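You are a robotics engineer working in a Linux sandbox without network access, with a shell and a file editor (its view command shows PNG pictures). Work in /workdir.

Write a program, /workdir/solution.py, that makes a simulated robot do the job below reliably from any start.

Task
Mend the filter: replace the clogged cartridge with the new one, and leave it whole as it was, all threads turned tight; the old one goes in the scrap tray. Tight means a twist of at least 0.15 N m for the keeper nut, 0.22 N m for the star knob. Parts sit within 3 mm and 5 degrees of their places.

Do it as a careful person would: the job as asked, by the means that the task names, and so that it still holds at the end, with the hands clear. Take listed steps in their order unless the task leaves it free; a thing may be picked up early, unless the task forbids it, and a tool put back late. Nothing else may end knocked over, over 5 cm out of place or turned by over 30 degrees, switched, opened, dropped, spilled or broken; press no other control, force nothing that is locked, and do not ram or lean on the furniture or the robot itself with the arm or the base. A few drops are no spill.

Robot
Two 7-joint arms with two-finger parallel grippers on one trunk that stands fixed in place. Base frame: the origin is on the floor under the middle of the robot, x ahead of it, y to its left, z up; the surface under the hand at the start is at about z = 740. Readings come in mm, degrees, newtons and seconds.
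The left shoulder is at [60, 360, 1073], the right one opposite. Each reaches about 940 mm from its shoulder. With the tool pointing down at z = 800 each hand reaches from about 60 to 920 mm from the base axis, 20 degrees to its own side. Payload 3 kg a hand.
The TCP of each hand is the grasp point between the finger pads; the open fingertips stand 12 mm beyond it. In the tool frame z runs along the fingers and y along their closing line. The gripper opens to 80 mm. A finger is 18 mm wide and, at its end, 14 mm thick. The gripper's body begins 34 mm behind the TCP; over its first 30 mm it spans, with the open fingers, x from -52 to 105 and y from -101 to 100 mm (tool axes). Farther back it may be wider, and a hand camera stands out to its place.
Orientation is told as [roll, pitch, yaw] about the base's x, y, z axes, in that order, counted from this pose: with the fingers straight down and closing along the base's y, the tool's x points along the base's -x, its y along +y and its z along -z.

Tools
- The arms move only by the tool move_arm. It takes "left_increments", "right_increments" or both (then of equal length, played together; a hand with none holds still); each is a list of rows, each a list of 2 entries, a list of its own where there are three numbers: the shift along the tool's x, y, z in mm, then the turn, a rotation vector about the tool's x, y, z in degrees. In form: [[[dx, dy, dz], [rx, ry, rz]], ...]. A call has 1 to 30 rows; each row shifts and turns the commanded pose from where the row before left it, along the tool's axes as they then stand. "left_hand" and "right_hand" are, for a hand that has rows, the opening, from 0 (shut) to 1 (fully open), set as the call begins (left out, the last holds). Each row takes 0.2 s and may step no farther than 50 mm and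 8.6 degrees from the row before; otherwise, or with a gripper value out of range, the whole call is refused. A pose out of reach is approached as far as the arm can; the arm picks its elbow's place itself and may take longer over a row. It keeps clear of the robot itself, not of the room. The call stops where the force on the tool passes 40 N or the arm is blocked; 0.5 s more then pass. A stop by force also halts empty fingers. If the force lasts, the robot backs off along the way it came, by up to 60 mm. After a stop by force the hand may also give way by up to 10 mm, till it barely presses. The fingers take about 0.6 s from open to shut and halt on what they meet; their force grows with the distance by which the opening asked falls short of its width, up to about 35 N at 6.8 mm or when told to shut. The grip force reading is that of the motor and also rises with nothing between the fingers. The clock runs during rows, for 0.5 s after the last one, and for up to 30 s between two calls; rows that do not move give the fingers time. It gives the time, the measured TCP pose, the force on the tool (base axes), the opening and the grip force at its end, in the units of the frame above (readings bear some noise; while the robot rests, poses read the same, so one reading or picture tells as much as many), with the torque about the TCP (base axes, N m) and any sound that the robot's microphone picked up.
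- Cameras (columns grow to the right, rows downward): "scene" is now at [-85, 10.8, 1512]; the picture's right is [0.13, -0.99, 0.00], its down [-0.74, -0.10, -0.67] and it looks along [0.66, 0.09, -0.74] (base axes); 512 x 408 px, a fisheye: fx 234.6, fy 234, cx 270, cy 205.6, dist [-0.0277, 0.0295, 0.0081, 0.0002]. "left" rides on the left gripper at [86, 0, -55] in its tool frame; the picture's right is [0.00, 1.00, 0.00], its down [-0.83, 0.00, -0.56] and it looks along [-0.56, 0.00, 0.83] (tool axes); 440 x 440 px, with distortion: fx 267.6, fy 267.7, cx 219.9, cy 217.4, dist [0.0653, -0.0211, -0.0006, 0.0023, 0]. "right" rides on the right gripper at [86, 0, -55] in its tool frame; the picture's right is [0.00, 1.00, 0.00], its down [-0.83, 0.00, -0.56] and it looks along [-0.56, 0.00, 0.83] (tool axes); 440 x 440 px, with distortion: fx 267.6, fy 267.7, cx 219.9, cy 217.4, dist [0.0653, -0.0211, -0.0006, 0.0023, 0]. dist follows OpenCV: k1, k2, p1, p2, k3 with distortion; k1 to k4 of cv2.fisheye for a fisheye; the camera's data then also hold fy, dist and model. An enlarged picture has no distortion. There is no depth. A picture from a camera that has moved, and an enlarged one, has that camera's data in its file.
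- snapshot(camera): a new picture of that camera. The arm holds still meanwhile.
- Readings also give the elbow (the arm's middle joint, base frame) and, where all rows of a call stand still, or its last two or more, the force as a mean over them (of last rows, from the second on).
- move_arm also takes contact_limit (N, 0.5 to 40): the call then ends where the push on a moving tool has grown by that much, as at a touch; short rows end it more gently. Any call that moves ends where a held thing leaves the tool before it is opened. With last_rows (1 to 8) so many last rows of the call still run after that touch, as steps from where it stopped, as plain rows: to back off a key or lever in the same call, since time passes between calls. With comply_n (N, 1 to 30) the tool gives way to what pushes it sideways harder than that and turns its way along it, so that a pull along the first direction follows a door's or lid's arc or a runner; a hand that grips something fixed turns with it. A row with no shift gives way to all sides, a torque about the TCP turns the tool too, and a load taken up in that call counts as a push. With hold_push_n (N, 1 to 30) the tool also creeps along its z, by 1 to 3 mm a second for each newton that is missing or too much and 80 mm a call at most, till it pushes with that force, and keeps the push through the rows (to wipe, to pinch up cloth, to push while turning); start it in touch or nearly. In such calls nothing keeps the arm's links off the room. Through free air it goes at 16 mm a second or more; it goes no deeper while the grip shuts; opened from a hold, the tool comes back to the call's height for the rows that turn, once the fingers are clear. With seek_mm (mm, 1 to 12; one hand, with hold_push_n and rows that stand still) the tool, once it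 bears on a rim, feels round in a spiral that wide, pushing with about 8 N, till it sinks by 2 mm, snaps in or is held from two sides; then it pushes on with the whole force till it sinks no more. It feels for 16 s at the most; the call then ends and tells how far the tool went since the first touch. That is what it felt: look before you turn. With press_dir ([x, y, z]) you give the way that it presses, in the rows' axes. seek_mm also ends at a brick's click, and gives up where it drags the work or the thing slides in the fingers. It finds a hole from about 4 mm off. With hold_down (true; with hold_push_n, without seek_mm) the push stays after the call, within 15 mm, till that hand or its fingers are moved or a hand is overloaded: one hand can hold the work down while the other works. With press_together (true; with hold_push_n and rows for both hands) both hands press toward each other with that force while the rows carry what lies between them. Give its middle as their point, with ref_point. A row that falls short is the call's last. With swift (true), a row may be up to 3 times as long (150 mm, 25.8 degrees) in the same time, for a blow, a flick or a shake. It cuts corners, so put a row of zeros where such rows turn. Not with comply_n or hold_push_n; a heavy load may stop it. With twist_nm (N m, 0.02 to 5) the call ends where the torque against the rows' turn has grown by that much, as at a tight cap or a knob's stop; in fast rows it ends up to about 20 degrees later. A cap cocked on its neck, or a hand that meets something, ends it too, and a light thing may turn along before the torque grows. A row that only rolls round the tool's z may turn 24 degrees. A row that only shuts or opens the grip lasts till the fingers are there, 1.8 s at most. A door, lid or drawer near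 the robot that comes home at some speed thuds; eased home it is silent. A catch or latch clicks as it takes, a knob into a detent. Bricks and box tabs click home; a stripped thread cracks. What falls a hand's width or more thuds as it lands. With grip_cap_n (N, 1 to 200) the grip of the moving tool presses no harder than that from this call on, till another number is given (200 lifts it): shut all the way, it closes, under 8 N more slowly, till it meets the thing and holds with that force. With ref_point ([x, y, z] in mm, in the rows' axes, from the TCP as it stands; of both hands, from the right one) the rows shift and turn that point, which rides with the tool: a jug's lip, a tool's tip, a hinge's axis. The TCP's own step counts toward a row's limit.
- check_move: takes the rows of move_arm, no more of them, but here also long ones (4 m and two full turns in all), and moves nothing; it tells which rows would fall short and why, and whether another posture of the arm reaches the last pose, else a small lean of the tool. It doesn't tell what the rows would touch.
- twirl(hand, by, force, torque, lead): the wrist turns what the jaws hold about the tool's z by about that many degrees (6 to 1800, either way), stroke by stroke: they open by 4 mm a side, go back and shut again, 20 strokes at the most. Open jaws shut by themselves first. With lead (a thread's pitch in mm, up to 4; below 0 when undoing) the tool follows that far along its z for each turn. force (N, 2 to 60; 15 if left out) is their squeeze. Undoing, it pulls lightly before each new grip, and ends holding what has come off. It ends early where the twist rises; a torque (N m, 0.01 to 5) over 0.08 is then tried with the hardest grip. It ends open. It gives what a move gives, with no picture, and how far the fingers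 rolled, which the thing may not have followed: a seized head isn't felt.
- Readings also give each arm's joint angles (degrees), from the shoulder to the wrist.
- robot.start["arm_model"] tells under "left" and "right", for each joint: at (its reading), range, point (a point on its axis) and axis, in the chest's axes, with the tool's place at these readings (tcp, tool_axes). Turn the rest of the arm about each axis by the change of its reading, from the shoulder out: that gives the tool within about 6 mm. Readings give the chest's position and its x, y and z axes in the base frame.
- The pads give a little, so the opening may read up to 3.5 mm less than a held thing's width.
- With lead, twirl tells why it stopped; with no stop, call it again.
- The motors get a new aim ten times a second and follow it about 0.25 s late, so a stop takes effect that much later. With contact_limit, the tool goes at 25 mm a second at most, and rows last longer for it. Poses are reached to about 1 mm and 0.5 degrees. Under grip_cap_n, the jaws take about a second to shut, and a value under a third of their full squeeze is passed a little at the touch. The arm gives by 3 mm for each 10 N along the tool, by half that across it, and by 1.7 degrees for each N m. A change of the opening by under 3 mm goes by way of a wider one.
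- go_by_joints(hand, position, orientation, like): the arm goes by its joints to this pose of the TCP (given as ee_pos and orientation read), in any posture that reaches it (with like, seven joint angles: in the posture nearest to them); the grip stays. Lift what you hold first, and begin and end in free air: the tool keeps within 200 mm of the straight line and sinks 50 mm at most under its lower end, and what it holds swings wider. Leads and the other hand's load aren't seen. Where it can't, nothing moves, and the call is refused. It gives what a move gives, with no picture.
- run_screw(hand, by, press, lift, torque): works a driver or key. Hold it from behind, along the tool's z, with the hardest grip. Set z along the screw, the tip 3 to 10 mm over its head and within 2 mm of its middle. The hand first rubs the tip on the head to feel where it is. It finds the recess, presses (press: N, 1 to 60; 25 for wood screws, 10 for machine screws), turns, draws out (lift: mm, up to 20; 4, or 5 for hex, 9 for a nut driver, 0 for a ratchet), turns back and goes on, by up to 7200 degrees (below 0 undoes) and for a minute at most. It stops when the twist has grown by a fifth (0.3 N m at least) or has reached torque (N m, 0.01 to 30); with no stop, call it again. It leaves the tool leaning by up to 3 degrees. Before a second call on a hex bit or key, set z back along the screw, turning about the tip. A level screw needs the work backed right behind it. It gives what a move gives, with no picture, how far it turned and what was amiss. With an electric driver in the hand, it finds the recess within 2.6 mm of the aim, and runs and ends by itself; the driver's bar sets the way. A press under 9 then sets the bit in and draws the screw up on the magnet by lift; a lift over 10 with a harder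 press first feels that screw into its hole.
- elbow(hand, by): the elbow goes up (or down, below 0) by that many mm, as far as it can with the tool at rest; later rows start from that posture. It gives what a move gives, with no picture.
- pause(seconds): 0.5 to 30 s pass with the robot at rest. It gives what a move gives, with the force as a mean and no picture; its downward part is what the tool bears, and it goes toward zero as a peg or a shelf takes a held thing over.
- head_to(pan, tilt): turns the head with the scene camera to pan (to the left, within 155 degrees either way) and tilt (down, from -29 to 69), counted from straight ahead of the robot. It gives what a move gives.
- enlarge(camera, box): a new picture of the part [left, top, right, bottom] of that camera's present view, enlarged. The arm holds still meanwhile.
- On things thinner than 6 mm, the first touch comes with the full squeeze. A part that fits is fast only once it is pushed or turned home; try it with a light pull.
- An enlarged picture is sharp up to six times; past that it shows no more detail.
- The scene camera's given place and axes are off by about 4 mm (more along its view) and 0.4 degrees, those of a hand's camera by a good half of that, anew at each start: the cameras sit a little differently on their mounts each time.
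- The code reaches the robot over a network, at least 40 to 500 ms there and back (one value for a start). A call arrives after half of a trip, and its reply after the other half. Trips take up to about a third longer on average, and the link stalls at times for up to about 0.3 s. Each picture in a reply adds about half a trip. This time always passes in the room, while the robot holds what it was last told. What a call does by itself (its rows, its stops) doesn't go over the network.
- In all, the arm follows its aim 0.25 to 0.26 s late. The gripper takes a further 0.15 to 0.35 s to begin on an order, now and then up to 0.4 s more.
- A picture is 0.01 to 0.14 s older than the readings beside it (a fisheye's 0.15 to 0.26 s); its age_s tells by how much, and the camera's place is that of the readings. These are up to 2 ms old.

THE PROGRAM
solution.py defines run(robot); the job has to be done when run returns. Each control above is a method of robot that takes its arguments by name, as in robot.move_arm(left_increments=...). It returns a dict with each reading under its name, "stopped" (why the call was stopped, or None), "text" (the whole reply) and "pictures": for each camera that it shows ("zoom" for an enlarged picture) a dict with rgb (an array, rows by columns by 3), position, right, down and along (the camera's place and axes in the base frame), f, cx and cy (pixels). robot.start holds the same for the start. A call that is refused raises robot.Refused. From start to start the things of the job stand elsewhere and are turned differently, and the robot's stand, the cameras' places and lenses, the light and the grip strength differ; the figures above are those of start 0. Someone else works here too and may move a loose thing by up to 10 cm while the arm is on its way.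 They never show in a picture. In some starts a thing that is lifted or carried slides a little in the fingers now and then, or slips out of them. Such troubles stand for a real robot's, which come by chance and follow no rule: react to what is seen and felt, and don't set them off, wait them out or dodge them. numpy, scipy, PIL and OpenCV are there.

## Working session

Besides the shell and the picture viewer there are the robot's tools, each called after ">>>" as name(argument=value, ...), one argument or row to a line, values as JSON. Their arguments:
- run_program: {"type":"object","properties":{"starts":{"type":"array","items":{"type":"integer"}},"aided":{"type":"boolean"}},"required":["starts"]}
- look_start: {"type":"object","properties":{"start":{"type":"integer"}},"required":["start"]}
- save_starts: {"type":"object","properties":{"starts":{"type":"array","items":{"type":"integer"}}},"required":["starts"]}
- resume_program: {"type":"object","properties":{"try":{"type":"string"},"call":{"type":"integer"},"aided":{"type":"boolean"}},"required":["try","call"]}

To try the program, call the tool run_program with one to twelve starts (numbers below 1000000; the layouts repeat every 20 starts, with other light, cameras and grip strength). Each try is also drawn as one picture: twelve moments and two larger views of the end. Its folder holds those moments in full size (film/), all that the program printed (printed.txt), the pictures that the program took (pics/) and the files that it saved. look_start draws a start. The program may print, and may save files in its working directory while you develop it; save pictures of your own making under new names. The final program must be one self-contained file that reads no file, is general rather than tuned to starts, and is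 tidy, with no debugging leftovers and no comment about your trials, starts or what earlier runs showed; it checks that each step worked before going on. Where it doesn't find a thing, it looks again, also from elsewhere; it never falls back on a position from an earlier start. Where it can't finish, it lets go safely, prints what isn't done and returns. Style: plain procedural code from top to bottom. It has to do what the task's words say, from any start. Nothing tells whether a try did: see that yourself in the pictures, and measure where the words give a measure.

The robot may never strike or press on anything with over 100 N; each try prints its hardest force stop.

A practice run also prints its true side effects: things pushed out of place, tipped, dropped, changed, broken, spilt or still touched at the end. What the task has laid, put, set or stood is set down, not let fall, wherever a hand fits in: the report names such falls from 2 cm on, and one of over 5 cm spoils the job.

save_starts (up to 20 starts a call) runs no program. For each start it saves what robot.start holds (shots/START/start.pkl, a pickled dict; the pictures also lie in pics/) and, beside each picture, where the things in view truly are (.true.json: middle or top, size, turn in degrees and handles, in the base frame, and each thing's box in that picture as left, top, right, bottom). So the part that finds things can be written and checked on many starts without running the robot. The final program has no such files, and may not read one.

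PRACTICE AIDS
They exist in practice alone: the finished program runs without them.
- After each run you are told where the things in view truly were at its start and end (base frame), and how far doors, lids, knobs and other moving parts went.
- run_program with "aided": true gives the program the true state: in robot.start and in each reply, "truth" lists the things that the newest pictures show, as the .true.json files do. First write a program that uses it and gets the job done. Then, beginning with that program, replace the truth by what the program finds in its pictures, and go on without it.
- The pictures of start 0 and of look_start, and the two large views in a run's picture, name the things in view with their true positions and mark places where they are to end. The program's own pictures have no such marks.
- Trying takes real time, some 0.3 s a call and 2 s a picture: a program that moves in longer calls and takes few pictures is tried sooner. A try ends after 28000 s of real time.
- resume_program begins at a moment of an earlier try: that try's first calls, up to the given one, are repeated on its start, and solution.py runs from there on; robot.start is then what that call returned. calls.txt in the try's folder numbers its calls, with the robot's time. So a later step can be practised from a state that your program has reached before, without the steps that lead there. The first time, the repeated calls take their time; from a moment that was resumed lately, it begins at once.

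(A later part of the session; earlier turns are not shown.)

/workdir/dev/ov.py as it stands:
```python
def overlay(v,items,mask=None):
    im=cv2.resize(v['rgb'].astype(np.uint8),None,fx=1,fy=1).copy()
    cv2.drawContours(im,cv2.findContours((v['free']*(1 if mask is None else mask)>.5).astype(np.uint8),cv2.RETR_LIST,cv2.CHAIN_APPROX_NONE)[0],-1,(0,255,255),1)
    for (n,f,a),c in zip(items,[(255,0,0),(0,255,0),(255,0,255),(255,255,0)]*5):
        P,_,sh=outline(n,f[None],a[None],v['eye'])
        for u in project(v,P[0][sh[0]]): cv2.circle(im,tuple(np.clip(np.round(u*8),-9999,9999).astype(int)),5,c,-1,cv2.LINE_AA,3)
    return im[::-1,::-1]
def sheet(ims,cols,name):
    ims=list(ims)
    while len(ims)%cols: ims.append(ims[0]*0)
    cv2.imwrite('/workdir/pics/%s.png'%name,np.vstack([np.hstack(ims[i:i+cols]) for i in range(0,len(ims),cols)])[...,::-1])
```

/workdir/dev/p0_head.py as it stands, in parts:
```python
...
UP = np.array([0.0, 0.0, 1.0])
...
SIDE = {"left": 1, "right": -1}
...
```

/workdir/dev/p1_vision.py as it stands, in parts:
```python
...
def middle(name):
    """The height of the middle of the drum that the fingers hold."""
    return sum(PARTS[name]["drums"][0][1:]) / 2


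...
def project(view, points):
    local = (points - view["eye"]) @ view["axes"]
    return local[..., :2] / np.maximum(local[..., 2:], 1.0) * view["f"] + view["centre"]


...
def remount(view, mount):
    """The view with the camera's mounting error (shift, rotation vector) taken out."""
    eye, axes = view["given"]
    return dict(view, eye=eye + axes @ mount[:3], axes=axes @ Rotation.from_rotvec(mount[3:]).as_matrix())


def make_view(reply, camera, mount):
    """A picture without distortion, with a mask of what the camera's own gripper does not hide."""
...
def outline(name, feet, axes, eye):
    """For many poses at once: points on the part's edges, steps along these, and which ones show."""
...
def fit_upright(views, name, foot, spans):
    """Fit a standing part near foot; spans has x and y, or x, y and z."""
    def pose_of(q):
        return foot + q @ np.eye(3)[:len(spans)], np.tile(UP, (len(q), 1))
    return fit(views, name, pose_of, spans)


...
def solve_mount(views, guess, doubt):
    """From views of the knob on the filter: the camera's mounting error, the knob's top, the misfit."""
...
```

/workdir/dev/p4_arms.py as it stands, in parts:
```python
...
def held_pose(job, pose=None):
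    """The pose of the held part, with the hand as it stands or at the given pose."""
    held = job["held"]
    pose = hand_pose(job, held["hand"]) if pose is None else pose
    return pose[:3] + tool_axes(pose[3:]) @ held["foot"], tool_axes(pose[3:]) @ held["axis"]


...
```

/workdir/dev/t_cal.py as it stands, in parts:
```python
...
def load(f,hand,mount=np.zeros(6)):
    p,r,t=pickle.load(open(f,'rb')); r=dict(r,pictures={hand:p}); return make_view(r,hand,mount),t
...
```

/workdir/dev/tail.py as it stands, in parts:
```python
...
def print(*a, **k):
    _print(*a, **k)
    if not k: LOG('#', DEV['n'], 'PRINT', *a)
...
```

View /workdir/start0/pics/000_scene.png

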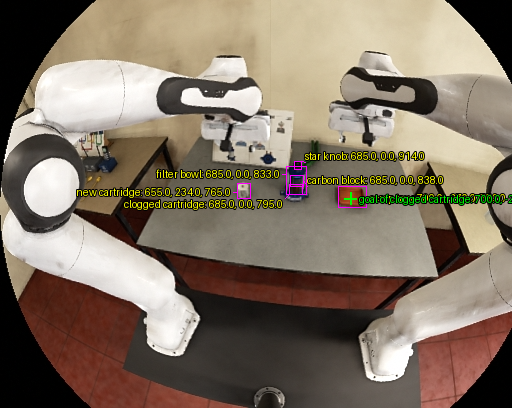

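```bash
cd /workdir && cat dev/t_cal.py dev/t_scene.py; sed -n 1,135p runs/015_start0/log.txt | grep -v "loose" | cut -c1-200 | sed 's/ J \[.*\]//' 
```

```text
import pickle,time
exec(open('/workdir/dev/p0_head.py').read()+open('/workdir/dev/p1_vision.py').read())
np.set_printoptions(precision=2,suppress=True,linewidth=200)
def load(f,hand,mount=np.zeros(6)):
    p,r,t=pickle.load(open(f,'rb')); r=dict(r,pictures={hand:p}); return make_view(r,hand,mount),t
for s in (1,2,3,4,5,6,7,9,10,13,14):
    V=[load(f'/workdir/runs/011_start{s}/cal{i}.pkl','right') for i in range(7)]
    t=V[0][1]; t=t['things'] if isinstance(t,dict) else t
    F=np.array([x['centre'] for x in t if x['name']=='star knob'][0])+[0,0,8]
    V=[v for v,_ in V]; t0=time.time()
    m,top,e=solve_mount(V,F+[3,-2,2],20)
    print(s,m[:3],np.degrees(m[3:]),top-F,round(e,2),np.array([fit_upright([remount(v,m)],'star knob',top-16*UP,[1,1])[2] for v in V]),round(time.time()-t0,1))
import pickle,time,sys,json
exec(open('/workdir/dev/p0_head.py').read()+open('/workdir/dev/p1_vision.py').read()+open('/workdir/dev/p2_scene.py').read())
np.set_printoptions(precision=1,suppress=True,linewidth=200)
ims=[]
for s in map(int,sys.argv[1:]):
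    st=pickle.load(open(f'/workdir/shots/{s}/start.pkl','rb'))
    t=json.load(open(f'/workdir/shots/{s}/pics/000_scene.true.json'))['things']; F=np.array([x['centre'] for x in t if x['name']=='star knob'][0])
    job=dict(table=740.,bare=apart(GRID,(600,0))<250)
    v=make_view(st,'scene',np.zeros(6)); t0=time.time()
    f=spot_filter(job,v); job['rod']=at_height(F,740)
    v=remount(v,np.r_[(job['rod']-f)@v['axes'],0,0,0])
    tr=spot_tray(job,v)
    chart_table(job,v)
    print(s,(f-F)[:2],(tr[0]-F)[:2]-[15,-270],round(tr[1]),round(time.time()-t0,2))
    im=np.dstack([from_above(v,v['rgb'][...,i],740) for i in range(3)]).astype(np.uint8).copy()
    for m,c in ((job['bare'],(0,255,0)),(job['fixed']>0,(255,0,0)),(job['fixed']>200,(255,0,255))):
        cv2.drawContours(im,cv2.findContours(m.astype(np.uint8),cv2.RETR_LIST,cv2.CHAIN_APPROX_NONE)[0],-1,c,1)
    ims.append(im[::-1,::-1])
while len(ims)%4: ims.append(ims[0]*0)
cv2.imwrite('/workdir/pics/sc.png',np.vstack([np.hstack(ims[i:i+4]) for i in range(0,len(ims),4)])[...,::-1])
1 2.6 survey l [430.4, 449.1, 1131.5] [0.0, 0.0, 0.0] F [0.6, 0.3, 0.3] Tz -0.04 op 80.2 
2 5.4 survey r [429.5, -450.7, 1132.7] [0.0, 0.0, 0.0] F [1.0, 0.8, 1.3] Tz 0.02 op 80.0 
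7 12.1 travel<views_from<calibrate r [638.2, -27.5, 1083.9] [-0.2, 0.0, 29.7] F [0.1, 0.1, -1.1] Tz -0.03 op 80.0 
10 17.6 travel<views_from<calibrate r [632.7, -158.1, 1037.7] [-0.2, 43.2, -109.8] F [-0.4, -0.3, -0.3] Tz 0.0 op 80.0 
# 11 rough filter bowl 0.00/0.55 [1.7 2.1 0.1] t0 TRUE ([685.0, 0.0, 833.0], 0)
13 20.9 travel<views_from<calibrate r [686.9, 2.1, 952.5] [0.3, 43.0, -120.0] F [1.2, 0.2, -0.4] Tz 0.03 op 80.0 
16 23.4 travel<views_from<calibrate r [687.6, 0.9, 953.9] [-0.2, 43.1, -85.0] F [-0.2, -0.4, 0.5] Tz -0.02 op 80.0 
19 26.3 travel<views_from<calibrate r [686.3, 2.9, 953.8] [-0.3, -0.1, -60.1] F [0.0, 0.5, 0.4] Tz -0.02 op 80.0 
22 30.3 travel<views_from<calibrate r [686.6, 1.7, 953.0] [0.0, -0.3, 30.0] F [-0.8, 1.4, -0.1] Tz -0.03 op 80.0 
25 34.2 travel<views_from<calibrate r [686.7, 1.5, 954.7] [0.1, 0.1, 119.5] F [-0.2, 0.7, 0.6] Tz 0.03 op 80.0 
28 38.2 travel<views_from<calibrate r [686.7, 2.6, 952.9] [-0.1, -0.1, -149.9] F [-0.5, -0.4, 0.2] Tz 0.01 op 80.0 
31 45.1 travel<retire<travel r [432.5, -449.3, 1130.4] [0.4, -0.1, 1.4] F [0.5, 0.1, -0.8] Tz 0.0 op 80.0 
32 46.0 travel<retire<travel r [430.4, -452.0, 1130.5] [0.4, -0.1, 0.2] F [-0.8, 0.0, 0.0] Tz 0.0 op 80.0 
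34 49.7 travel<views_from<calibrate l [634.8, 32.8, 1084.7] [-0.2, 0.1, -29.5] F [1.4, 0.0, 0.0] Tz 0.01 op 80.2 
37 55.3 travel<views_from<calibrate l [628.3, 163.1, 1038.6] [-0.4, 42.7, 109.4] F [-0.6, 0.6, -0.8] Tz -0.03 op 80.2 
40 58.0 travel<views_from<calibrate l [687.5, 0.9, 953.6] [0.0, 43.1, 119.9] F [-0.5, 0.4, -0.1] Tz -0.03 op 80.2 
43 60.5 travel<views_from<calibrate l [686.2, 2.3, 953.0] [0.0, 42.9, 85.2] F [0.0, -0.4, 0.5] Tz 0.03 op 80.2 
46 63.5 travel<views_from<calibrate l [687.3, 2.7, 953.5] [0.1, 0.4, 60.0] F [-0.3, -0.9, 1.3] Tz 0.03 op 80.2 
49 67.4 travel<views_from<calibrate l [686.8, 1.8, 954.4] [0.1, -0.3, -29.2] F [-0.8, -0.8, -0.4] Tz 0.01 op 80.2 
52 71.3 travel<views_from<calibrate l [687.1, 2.2, 952.3] [0.1, 0.0, -119.8] F [0.5, 0.3, -0.1] Tz -0.01 op 80.2 
55 75.3 travel<views_from<calibrate l [687.0, 2.4, 953.3] [-0.1, -0.1, 150.1] F [0.0, 0.1, 0.0] Tz -0.01 op 80.2 
# 56 mount left 8 [-2.19 -0.56 -4.5  -0.28  0.09 -0.18] [684.69  -1.09 922.4 ] 0.24005088000475805
# 56 mount right 8 [-1.12  0.27 -3.54 -0.18  0.09  0.09] [684.76   0.13 922.31] 0.2531468385138407
58 78.6 travel<take_up<look_at l [743.8, 148.0, 968.8] [-0.1, -0.1, 150.1] F [0.3, -0.4, -0.3] Tz 0.01 op 80.2 
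61 81.3 travel<take_up<look_at l [667.7, 225.3, 858.6] [-0.1, 0.0, 150.1] F [0.1, -0.6, -0.2] Tz -0.03 op 80.2 
# 62 step take_off star knob t 81.3
64 87.8 travel<go<reach_round l [686.2, 1.1, 952.9] [-0.3, 0.2, -29.9] F [0.0, -0.4, -0.7] Tz -0.01 op 55.1 
65 88.8 settle<reach_round<pull_off l [684.4, 0.2, 951.5] [-0.1, -0.2, -30.0] F [0.5, -0.1, -0.6] Tz -0.01 op 55.1 
66 91.5 reach_round<pull_off<take_off l [684.0, 0.3, 920.6] [-0.1, -0.2, -30.0] F [0.5, 0.3, 0.3] Tz 0.01 op 55.1 
67 92.5 settle<reach_round<pull_off l [684.7, 0.1, 918.3] [-0.1, 0.4, -29.7] F [-1.3, 0.2, -0.3] Tz 0.01 op 55.1 
68 93.5 settle<reach_round<pull_off l [684.9, -0.5, 920.9] [0.2, -0.1, -29.7] F [0.0, 0.5, -0.6] Tz -0.02 op 55.1 
69 94.6 settle<reach_round<pull_off l [684.9, 0.7, 919.8] [0.2, -0.1, -30.2] F [-0.7, 0.2, -0.4] Tz -0.01 op 55.1 
70 99.2 settle<unscrew<pull_off l [684.4, 0.4, 919.9] [-0.1, -0.3, -159.8] F [-0.4, 0.6, -0.8] Tz 0.04 op 55.1 
71 103.8 stroke<unscrew<pull_off<take_off l [685.4, 0.3, 920.7] [-0.1, -0.1, 40.2] F [6.0, -4.1, -5.1] Tz -0.03 op 32.0 
# 71 undo star knob 0.10555555555562379
72 108.7 stroke<unscrew<pull_off<take_off l [684.2, 0.6, 920.6] [0.2, -0.3, -160.0] F [0.4, -0.5, -0.6] Tz 0.0 op 47.1 
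73 113.1 stroke<unscrew<pull_off<take_off l [685.1, 0.3, 921.2] [0.1, 0.0, 40.2] F [5.5, -2.7, -5.7] Tz 0.01 op 33.1 
# 73 undo star knob -0.09444444444442168
74 117.8 stroke<unscrew<pull_off<take_off l [685.2, 0.7, 921.0] [-0.1, 0.0, -160.0] F [0.0, 0.5, -0.3] Tz -0.03 op 47.3 
75 122.2 stroke<unscrew<pull_off<take_off l [684.8, -0.2, 921.7] [-0.2, 0.2, 40.6] F [1.5, -5.0, -5.6] Tz 0.01 op 32.0 
# 75 undo star knob 0.005555555555601055
76 127.5 stroke<unscrew<pull_off<take_off l [685.2, 0.6, 921.6] [0.2, -0.2, -160.2] F [0.5, 0.3, -0.1] Tz 0.0 op 46.7 
77 131.9 stroke<unscrew<pull_off<take_off l [685.0, 0.0, 922.5] [-0.1, 0.1, 40.4] F [2.7, -4.7, -7.3] Tz -0.07 op 32.9 
# 77 undo star knob 0.20555555555553284
78 136.5 stroke<unscrew<pull_off<take_off l [684.1, 0.9, 922.8] [-0.1, -0.1, -159.9] F [-0.9, -0.3, -0.2] Tz -0.01 op 47.1 
79 137.6 settle<unscrew<pull_off l [685.0, -0.0, 922.6] [-0.1, -0.1, -159.9] F [-1.2, 0.2, 0.3] Tz -0.01 op 47.1 
80 142.0 stroke<unscrew<pull_off<take_off l [685.0, -0.1, 923.3] [-0.2, 0.1, 40.1] F [-1.2, 0.1, -3.6] Tz 0.03 op 32.8 
# 80 undo star knob 0.005555555555487368
81 146.2 stroke<unscrew<pull_off<take_off l [685.3, -0.3, 923.4] [0.1, -0.1, -160.0] F [-0.5, 1.7, 0.8] Tz 0.0 op 46.7 
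82 150.6 stroke<unscrew<pull_off<take_off l [685.0, -0.1, 923.8] [-0.2, 0.1, 40.1] F [0.7, -1.9, -6.6] Tz 0.03 op 32.8 
# 82 undo star knob -0.29444444444446716
83 155.3 stroke<unscrew<pull_off<take_off l [685.1, -0.5, 924.0] [0.1, 0.1, -160.0] F [0.2, 1.1, 0.3] Tz 0.01 op 46.8 
84 159.7 stroke<unscrew<pull_off<take_off l [685.3, 0.3, 924.6] [0.2, 0.1, 40.3] F [3.7, -2.2, -4.4] Tz 0.06 op 33.0 
# 84 undo star knob -0.09444444444442168
85 164.4 stroke<unscrew<pull_off<take_off l [685.6, -0.6, 924.8] [0.1, 0.1, -159.9] F [0.4, -0.8, -0.3] Tz 0.01 op 47.0 
86 165.4 settle<unscrew<pull_off l [684.8, -0.3, 924.5] [0.1, 0.1, -159.8] F [0.3, -0.6, 0.0] Tz -0.01 op 47.0 
87 169.6 stroke<unscrew<pull_off<take_off l [685.1, -0.0, 925.4] [-0.1, 0.0, 40.3] F [5.1, -1.2, -4.6] Tz -0.03 op 32.1 
# 87 undo star knob 0.20555555555553284
88 174.3 stroke<unscrew<pull_off<take_off l [683.8, 0.6, 925.2] [0.0, -0.2, -160.0] F [0.1, -0.6, 0.5] Tz 0.01 op 47.3 
89 175.3 settle<unscrew<pull_off l [685.1, -0.5, 925.5] [0.0, -0.2, -160.0] F [0.1, 0.2, 0.1] Tz 0.0 op 47.3 
90 179.7 stroke<unscrew<pull_off<take_off l [685.1, -0.0, 926.0] [0.0, -0.1, 40.0] F [0.6, -0.3, -5.0] Tz 0.02 op 33.1 
# 90 undo star knob -0.19444444444444442
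91 184.2 stroke<unscrew<pull_off<take_off l [685.2, -0.4, 925.8] [-0.1, 0.3, -159.8] F [-0.2, 0.1, 0.1] Tz 0.01 op 47.0 
92 188.6 stroke<unscrew<pull_off<take_off l [685.0, -0.0, 926.4] [-0.1, 0.1, 40.0] F [0.9, -1.3, -6.2] Tz 0.04 op 32.0 
# 92 undo star knob -0.09444444444442168
93 193.2 stroke<unscrew<pull_off<take_off l [685.1, -0.0, 927.4] [0.0, 0.3, -160.1] F [0.0, -0.2, 0.2] Tz 0.05 op 47.1 
94 197.7 stroke<unscrew<pull_off<take_off l [684.9, -0.3, 931.1] [-0.1, 0.1, 40.0] F [0.9, -0.1, 0.3] Tz -0.02 op 33.3 
# 94 undo star knob 3.005555555555601
95 198.7 unscrew<pull_off<take_off l [685.0, -0.2, 934.2] [-0.1, 0.1, 40.0] F [0.2, 0.2, -1.3] Tz 0.03 op 33.3 
96 199.7 close_on<pull_off<take_off l [685.0, -0.2, 934.1] [-0.1, 0.1, 40.0] F [0.4, 0.2, 0.1] Tz 0.01 op 33.3 
97 201.5 slide<pull_off<take_off l [684.8, 0.9, 947.8] [-0.1, 0.1, 40.0] F [0.4, -0.2, -0.5] Tz 0.0 op 33.3 
# 97 slide 0 [0.08 0.77 0.09]
99 204.9 travel<take_up<park l [518.8, 139.3, 799.4] [0.3, 0.1, 40.0] F [-0.3, 0.4, 1.1] Tz -0.01 op 33.3 
# 101 hand star knob 0.00/0.00 [-0.2  0.3  1. ] t0 | 0.00/0.70 [ 0.7  0.3 -0.2] t0 | 0.00/0.56 [ 0.2  0.7 -0.1] t1 TRUE ([519.0, 139.0, 793.0], 0)
102 208.8 set_down<park<take_off l [520.3, 140.9, 754.4] [0.1, 0.1, 40.0] F [0.0, -0.4, 0.4] Tz 0.01 op 33.3 STOP stopped in row 14 (left hand): the force on the tool ch
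103 210.2 let_go<set_down<park<take_off l [520.3, 141.0, 754.4] [0.1, 0.1, 40.0] F [0.0, -0.7, -0.4] Tz 0.01 op 53.2 
104 212.4 set_down<park<take_off l [520.5, 141.3, 805.3] [0.1, 0.1, 40.0] F [0.3, 0.1, -0.7] Tz 0.04 op 53.2 
# 105 step take_off sealing collar t 212.4
107 216.2 travel<go<reach_round l [685.4, 0.5, 942.9] [0.0, -0.2, -29.7] F [-0.2, -0.5, 0.5] Tz -0.01 op 48.2 
108 218.8 reach_round<pull_off<take_off l [683.5, -0.6, 910.8] [0.0, -0.1, -30.2] F [-0.3, 0.2, 0.2] Tz -0.05 op 48.2 
109 219.9 settle<reach_round<pull_off l [685.2, 0.8, 911.3] [0.0, -0.1, -29.7] F [0.4, 0.7, 0.0] Tz 0.02 op 48.2 
110 220.9 settle<reach_round<pull_off l [684.9, -0.4, 911.3] [0.0, -0.1, -29.7] F [-0.9, -0.8, 0.1] Tz -0.01 op 48.2 
111 222.5 close_on<pull_off<take_off l [684.9, -0.9, 911.3] [0.1, 0.3, -30.1] F [-0.6, 1.0, -0.5] Tz -0.03 op 24.5 
112 225.5 slide<pull_off<take_off l [685.8, 0.1, 947.3] [0.1, 0.3, -30.1] F [0.5, 0.6, -0.1] Tz 0.0 op 24.5 
# 112 slide 0 [ 0.5   0.31 -1.  ]
114 228.7 travel<take_up<park l [519.2, 59.3, 800.1] [-0.2, 0.1, -50.1] F [-0.1, 0.5, 0.1] Tz 0.01 op 24.5 
# 116 hand sealing collar 0.00/0.00 [-0.2  0.7 -0.4] t0 | 0.00/0.65 [ 1.2 -1.9 -1.2] t0 | 0.00/0.54 [ 3.6 -3.9 -3.6] t3 TRUE ([519.0, 59.0, 791.0], 0)
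117 232.6 set_down<park<take_off l [519.5, 62.1, 754.2] [0.1, 0.6, -50.1] F [0.2, -0.5, 0.3] Tz 0.02 op 24.5 STOP stopped in row 14 (left hand): the force on the tool c
118 234.0 let_go<set_down<park<take_off l [519.6, 61.0, 754.0] [0.1, 0.6, -50.1] F [-0.4, 0.7, -0.2] Tz 0.01 op 45.9 
119 236.3 set_down<park<take_off l [518.9, 62.4, 803.5] [0.1, 0.6, -50.1] F [-0.9, -0.8, -0.6] Tz 0.02 op 45.9 
# 120 step take_off filter bowl t 236.3
122 239.2 travel<go<reach_round l [684.4, -0.5, 926.6] [0.0, 0.0, -30.2] F [-0.2, 0.0, -0.4] Tz -0.03 op 53.7 
123 241.8 reach_round<pull_off<take_off l [684.5, 0.3, 895.2] [0.0, -0.1, -29.7] F [-0.3, 1.4, 1.0] Tz 0.0 op 53.8 
124 243.7 close_on<pull_off<take_off l [684.5, -0.5, 895.6] [0.0, -0.1, -29.7] F [-0.2, 0.0, 2.8] Tz 0.03 op 31.5 
125 247.0 slide<pull_off<take_off l [684.8, 0.3, 936.9] [0.0, -0.1, -29.7] F [-0.3, -0.8, -1.2] Tz 0.01 op 31.5 
126 250.0 slide<pull_off<take_off l [685.6, 2.0, 977.4] [0.0, 0.0, -29.7] F [0.2, 1.0, -0.9] Tz -0.02 op 31.5 
127 253.2 slide<pull_off<take_off l [683.9, -0.7, 1019.0] [0.0, -0.1, -29.7] F [0.8, -0.5, -1.2] Tz 0.01 op 31.5 
128 256.2 slide<pull_off<take_off l [684.8, -1.1, 1059.4] [0.0, -0.1, -29.7] F [-0.6, 0.0, -1.4] Tz 0.03 op 31.5 
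# 128 slide 0 [-0.03 -1.19 -0.2 ]
130 260.6 travel<take_up<park l [419.7, 279.8, 909.9] [0.0, -0.3, -29.8] F [0.7, 0.2, -1.4] Tz 0.02 op 31.5 
# 132 hand filter bowl 0.00/0.00 [-1.2  0.7  0.1] t0 | 0.00/0.51 [ 2.3 -2.  -1.2] t0 | 0.00/0.47 [ 6.  -3.4 -2.4] t3 TRUE ([421.0, 279.0, 848.0], 0)
133 262.2 settle<set_down<park l [417.1, 282.4, 911.4] [0.0, -0.3, -29.8] F [-0.5, 0.9, -0.8] Tz -0.01 op 31.5 
134 265.6 set_down<park<take_off l [416.6, 283.6, 865.7] [-0.2, 0.0, -29.4] F [-1.1, -0.1, 0.3] Tz -0.01 op 31.5 STOP stopped in row 14 (left hand): the force on the too
135 267.1 let_go<set_down<park<take_off l [416.6, 283.3, 865.6] [-0.1, 0.0, -29.4] F [-1.0, 1.4, -0.1] Tz 0.03 op 52.7 
136 269.3 set_down<park<take_off l [416.2, 283.4, 915.5] [-0.1, 0.1, -29.4] F [0.1, -0.2, 0.0] Tz 0.0 op 52.7 
# 137 step take_off keeper nut t 269.3
139 272.5 travel<retire<travel l [430.3, 450.3, 1134.5] [-0.1, -0.3, -0.2] F [-0.5, 0.4, 0.2] Tz 0.0 op 52.7 
141 276.7 travel<go<reach_round r [684.8, 0.7, 907.1] [-0.1, 43.1, -96.9] F [0.2, 0.6, -0.4] Tz -0.05 op 52.9 
142 279.5 reach_round<pull_off<take_off r [684.7, -0.8, 871.6] [0.0, 43.1, -97.2] F [0.8, -0.2, 0.3] Tz 0.03 op 52.9 
143 280.5 settle<reach_round<pull_off r [685.7, 0.2, 872.7] [0.0, 43.1, -97.2] F [-0.1, 0.5, -0.3] Tz -0.01 op 52.9 
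144 281.6 settle<reach_round<pull_off r [684.8, 0.2, 873.8] [0.1, 42.6, -96.7] F [0.1, -0.8, 1.2] Tz -0.05 op 52.9 
147 284.2 settle<unscrew<pull_off r [684.3, -0.5, 873.3] [-0.3, 43.1, -135.4] F [0.3, -0.1, -0.6] Tz -0.02 op 52.9 
148 289.2 stroke<unscrew<pull_off<take_off r [685.3, -0.5, 873.7] [0.0, 43.0, -45.1] F [11.7, 3.3, -6.4] Tz 0.0 op 30.5 
# 148 undo keeper nut 0.02500000000009095
149 294.6 stroke<unscrew<pull_off<take_off r [684.8, -0.2, 874.2] [-0.4, 43.0, -135.0] F [0.6, 0.2, 0.3] Tz 0.02 op 45.4 
150 299.5 stroke<unscrew<pull_off<take_off r [685.2, -0.2, 873.9] [0.1, 42.8, -45.0] F [8.9, 3.9, -7.7] Tz -0.03 op 30.7 
# 150 undo keeper nut -0.6750000000000682
151 304.9 stroke<unscrew<pull_off<take_off r [685.0, -0.7, 874.3] [-0.1, 43.1, -135.2] F [0.0, -0.1, 0.2] Tz 0.02 op 45.8 
152 309.8 stroke<unscrew<pull_off<take_off r [685.4, -0.4, 874.7] [-0.3, 42.8, -45.1] F [8.5, 2.6, -6.6] Tz 0.06 op 30.5 
# 152 undo keeper nut 0.02500000000009095
153 315.2 stroke<unscrew<pull_off<take_off r [685.0, 0.2, 875.0] [-0.3, 43.0, -135.3] F [0.5, 0.2, -0.1] Tz 0.02 op 44.6 
154 320.1 stroke<unscrew<pull_off<take_off r [684.8, 0.2, 875.4] [0.1, 42.7, -45.1] F [8.3, 3.0, -5.1] Tz -0.03 op 30.5 
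# 154 undo keeper nut 0.024999999999977263
155 325.5 stroke<unscrew<pull_off<take_off r [684.3, -0.1, 875.5] [-0.2, 43.1, -135.4] F [0.4, -0.1, 0.6] Tz 0.02 op 45.4 
156 330.4 stroke<unscrew<pull_off<take_off r [685.6, -0.7, 874.8] [-0.1, 42.7, -45.3] F [12.1, 3.2, -7.3] Tz -0.02 op 30.8 
# 156 undo keeper nut -1.0750000000000455
157 335.8 stroke<unscrew<pull_off<take_off r [684.4, 1.4, 876.7] [-0.1, 42.9, -134.9] F [-0.5, 0.4, -0.5] Tz 0.01 op 44.7 
```

```bash
cd /workdir && python3 dev/t_cal.py; cat > dev/env.py <<'E'
import pickle,time,glob,sys,json
for _f in sorted(glob.glob('/workdir/dev/p[0-9]_*.py')): exec(open(_f).read())
exec(open('/workdir/dev/ov.py').read())
np.set_printoptions(precision=2,suppress=True,linewidth=200)
def NOTE(*a): pass
def snaps(run):
    out=[]
    for f in sorted(glob.glob(f'/workdir/runs/{run}/snap*.pkl')):
        cam,r,st,who=pickle.load(open(f,'rb')); t=r.get('truth') or []; t=t['things'] if isinstance(t,dict) else t
        out.append(dict(n=int(f[-8:-4]),cam=cam,r=r,st=st,who=who,truth={x['name']:x for x in t}))
    return out
def jobof(run,s):
    fs=sorted(glob.glob(f'/workdir/runs/{run}/job*.pkl')); j=pickle.load(open(fs[0],'rb')); j.update(s['st']); j['readings']=s['r']; return j
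def viewof(s,mount=None): return make_view(s['r'],s['cam'],s['st']['mount'][s['cam']] if mount is None else mount)
E
cat > /tmp/a.py <<'E'
exec(open('/workdir/dev/env.py').read())
S=snaps('015_start0'); M=S[-1]['st']['mount']; ims=[]
for s in S[1:17]:
    v=viewof(s,M[s['cam']]); top=np.array([685,0,922.])
    f,a,sc=fit_upright([v],'star knob',top-16*UP,[3,3])
    print(s['n'],s['cam'],f-top+16*UP,round(sc,2),project(v,top))
    c=project(v,top); k=4; h=55
    A=np.array([[k,0,-k*(c[0]-h)],[0,k,-k*(c[1]-h)]])
    im=cv2.warpAffine((255*(v['rgb']/255)**.6).astype(np.uint8),A,(2*h*k,2*h*k),flags=cv2.INTER_CUBIC)
    P,_,sh=outline('star knob',(top-16*UP)[None],UP[None],v['eye'])
    for u in project(v,P[0][sh[0]]): cv2.circle(im,tuple(np.round(A@np.r_[u,1]).astype(int)),1,(0,255,0),-1)
    ims.append(im[::-1,::-1])
sheet(ims[8:],4,'cal')
E
python3 /tmp/a.py
```

```text
1 [ 0.72 -1.4  -0.75] [-0.31 -0.02  0.02] [-0.34  0.07  0.18] 0.22 [0.45 0.52 0.59 0.56 0.59 0.64 0.72] 0.5
2 [ 0.72  0.76 -0.17] [-0.45 -0.02  0.01] [ 0.12 -0.15  0.39] 0.21 [0.59 0.53 0.57 0.56 0.57 0.68 0.76] 0.5
3 [-0.49 -0.03 -0.4 ] [-0.14 -0.15 -0.  ] [ 0.39 -0.13  0.88] 0.29 [0.5  0.5  0.55 0.55 0.54 0.66 0.67] 0.4
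4 [-0.97  4.   -0.16] [ 0.02 -0.14  0.01] [-0.21  0.5   0.69] 0.2 [0.54 0.49 0.55 0.55 0.51 0.66 0.7 ] 0.4
5 [-0.93  0.93 -0.56] [-0.07 -0.04 -0.  ] [-0.15 -0.43  1.93] 0.32 [0.51 0.43 0.45 0.49 0.46 0.59 0.65] 0.4
6 [-0.81  1.81 -0.09] [-0.05  0.15 -0.02] [0.43 0.08 1.29] 0.27 [0.49 0.45 0.52 0.56 0.57 0.65 0.66] 0.4
7 [ 0.36 -0.02 -0.53] [-0.06  0.01 -0.01] [-0.39  0.32  0.77] 0.24 [0.54 0.52 0.58 0.57 0.6  0.73 0.71] 0.4
9 [-1.4  -1.15  0.07] [-0.32  0.06  0.01] [ 0.22 -0.15  0.89] 0.18 [0.52 0.54 0.55 0.61 0.63 0.77 0.69] 0.4
10 [ 1.19 -1.3  -0.11] [-0.05  0.   -0.  ] [-0.18  0.22  0.63] 0.27 [0.49 0.51 0.54 0.58 0.63 0.68 0.67] 0.4
13 [-0.48 -1.37  0.29] [-0.03  0.18 -0.01] [-0.08  0.31  0.42] 0.31 [0.49 0.47 0.52 0.53 0.57 0.61 0.66] 0.4
14 [0.13 0.21 0.17] [-0.53  0.14 -0.02] [-0.1   0.35  0.6 ] 0.2 [0.55 0.47 0.56 0.58 0.55 0.69 0.65] 0.4
8 right [-0.74  0.18  0.  ] 0.56 [222.17 208.88]
11 right [-0.37  0.27  0.  ] 0.53 [216.18  97.01]
14 right [-0.14  0.86  0.  ] 0.57 [220.45 316.24]
17 right [0.43 1.25 0.  ] 0.58 [216.58 312.84]
20 right [ 0.4  -0.18  0.  ] 0.61 [216.13 265.4 ]
23 right [0.26 0.43 0.  ] 0.55 [220.86 259.31]
26 right [-0.09  0.31  0.  ] 0.57 [227.42 260.87]
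29 right [-0.62 -0.22  0.  ] 0.67 [225.85 267.22]
35 left [-0.28 -1.22  0.  ] 0.54 [219.81 213.39]
38 left [-0.28 -1.3   0.  ] 0.51 [223.78  91.03]
41 left [-0.15 -1.26  0.  ] 0.59 [227.61 312.14]
44 left [-0.19 -0.77  0.  ] 0.54 [225.49 307.32]
47 left [-0.18 -0.88  0.  ] 0.58 [225.7  260.13]
50 left [-0.09 -1.15  0.  ] 0.57 [221.28 260.95]
53 left [-0.58 -1.69  0.  ] 0.64 [221.99 268.68]
56 left [-1.25 -0.62  0.  ] 0.6 [228.68 264.5 ]
```

View /workdir/pics/cal.png

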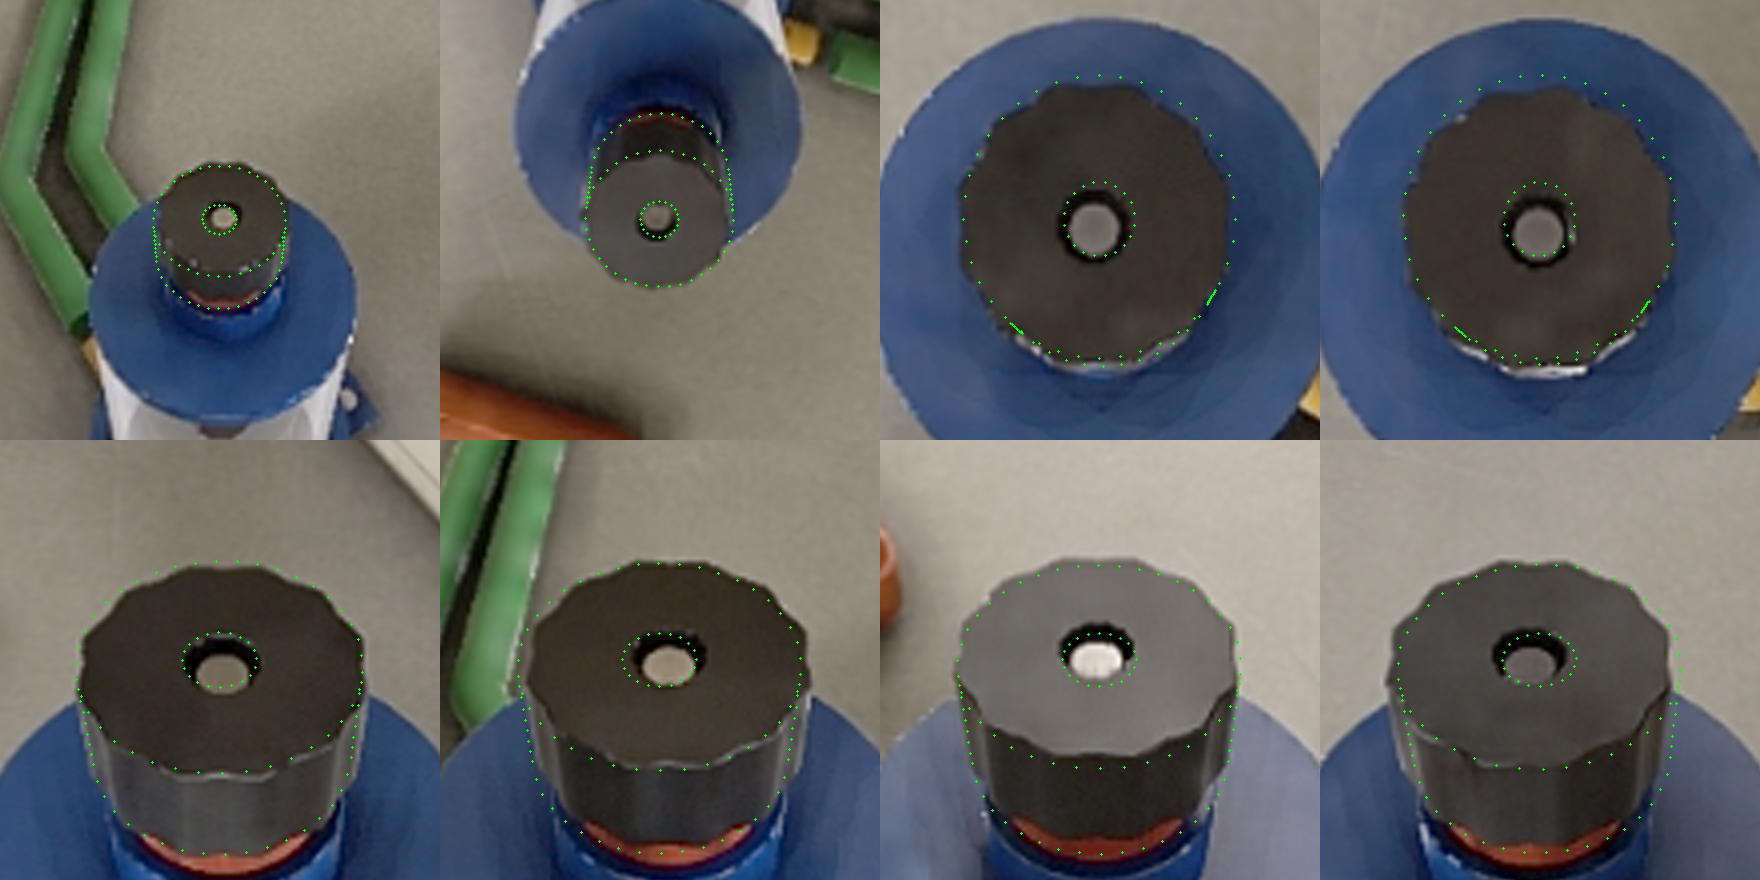

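```bash
cd /workdir && cat > /tmp/a.py <<'E'
exec(open('/workdir/dev/env.py').read())
S=snaps('015_start0'); top0=np.array([685,0,922.]); M={};B={}
for h in SIDE:
    V=[viewof(s,np.zeros(6)) for s in S[1:17] if s['cam']==h]
    m,top,e=solve_mount(V,top0+[2,2,0],10); print(h,m[:3],np.degrees(m[3:]),top-top0,e); M[h]=m; B[h]=top-top0
    for v in V:
        f,a,sc=fit_upright([remount(v,m)],'star knob',top-16*UP,[3,3]); print('   ',f-top+16*UP,round(sc,2))
ims=[]
for s in S:
    if s['who'].startswith('look<look_in_hand') and s['n']<270:
        h=s['cam']; j=jobof('015_start0',s); v=viewof(s,M[h]); n=j['held']['name']; foot,axis=held_pose(j)
        f,a,sc=fit_upright([v],n,foot,[6,6,6]); print(n,f-foot,sc)
        c=project(v,foot+axis*middle(n)); k=2; hh=110
        A=np.array([[k,0,-k*(c[0]-hh)],[0,k,-k*(c[1]-hh)]])
        im=cv2.warpAffine((255*(v['rgb']/255)**.6).astype(np.uint8),A,(2*hh*k,2*hh*k),flags=cv2.INTER_CUBIC)
        for ff,col in ((foot,(0,255,0)),(f,(255,0,0))):
            P,_,sh=outline(n,ff[None],axis[None],v['eye'])
            for u in project(v,P[0][sh[0]]): cv2.circle(im,tuple(np.round(A@np.r_[u,1]).astype(int)),1,col,-1)
        ims.append(im[::-1,::-1])
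sheet(ims,3,'cal')
E
python3 /tmp/a.py
```

```text
left [-2.19 -0.42 -4.38] [-0.25  0.09 -0.19] [-0.31 -1.08  0.46] 0.24115098148933
    [-0.28  0.09  0.  ] 0.54
    [0.   0.19 0.  ] 0.5
    [ 0.24 -0.24  0.  ] 0.6
    [ 0.05 -0.76  0.  ] 0.53
    [ 0.04 -0.09  0.  ] 0.57
    [-0.18  0.09  0.  ] 0.55
    [ 0.   -0.31  0.  ] 0.63
    [-0.62  0.27  0.  ] 0.59
right [-0.92 -0.83 -3.87] [-0.46  0.01  0.18] [-0.08  0.22 -0.23] 0.21760633607851967
    [-0.28  0.    0.  ] 0.56
    [-0.27  0.    0.  ] 0.53
    [-0.05  0.87  0.  ] 0.56
    [0.58 0.83 0.  ] 0.57
    [ 0.27 -0.09  0.  ] 0.61
    [ 0.04 -0.04  0.  ] 0.56
    [ 0.18 -0.18  0.  ] 0.57
    [-0.22 -0.27  0.  ] 0.67
star knob [ 1.   -0.11 -1.19] 0.6927630029411773
sealing collar [ 0.84 -2.89 -0.65] 0.7381738899937834
filter bowl [ 2.92 -2.84 -1.29] 0.5260260482439905
keeper nut [-1.24  1.75  5.57] 0.5106660656813719
carbon block [0.13 0.64 1.01] 0.6577198943706489
clogged cartridge [0.32 0.61 2.76] 0.7993819194005822
```

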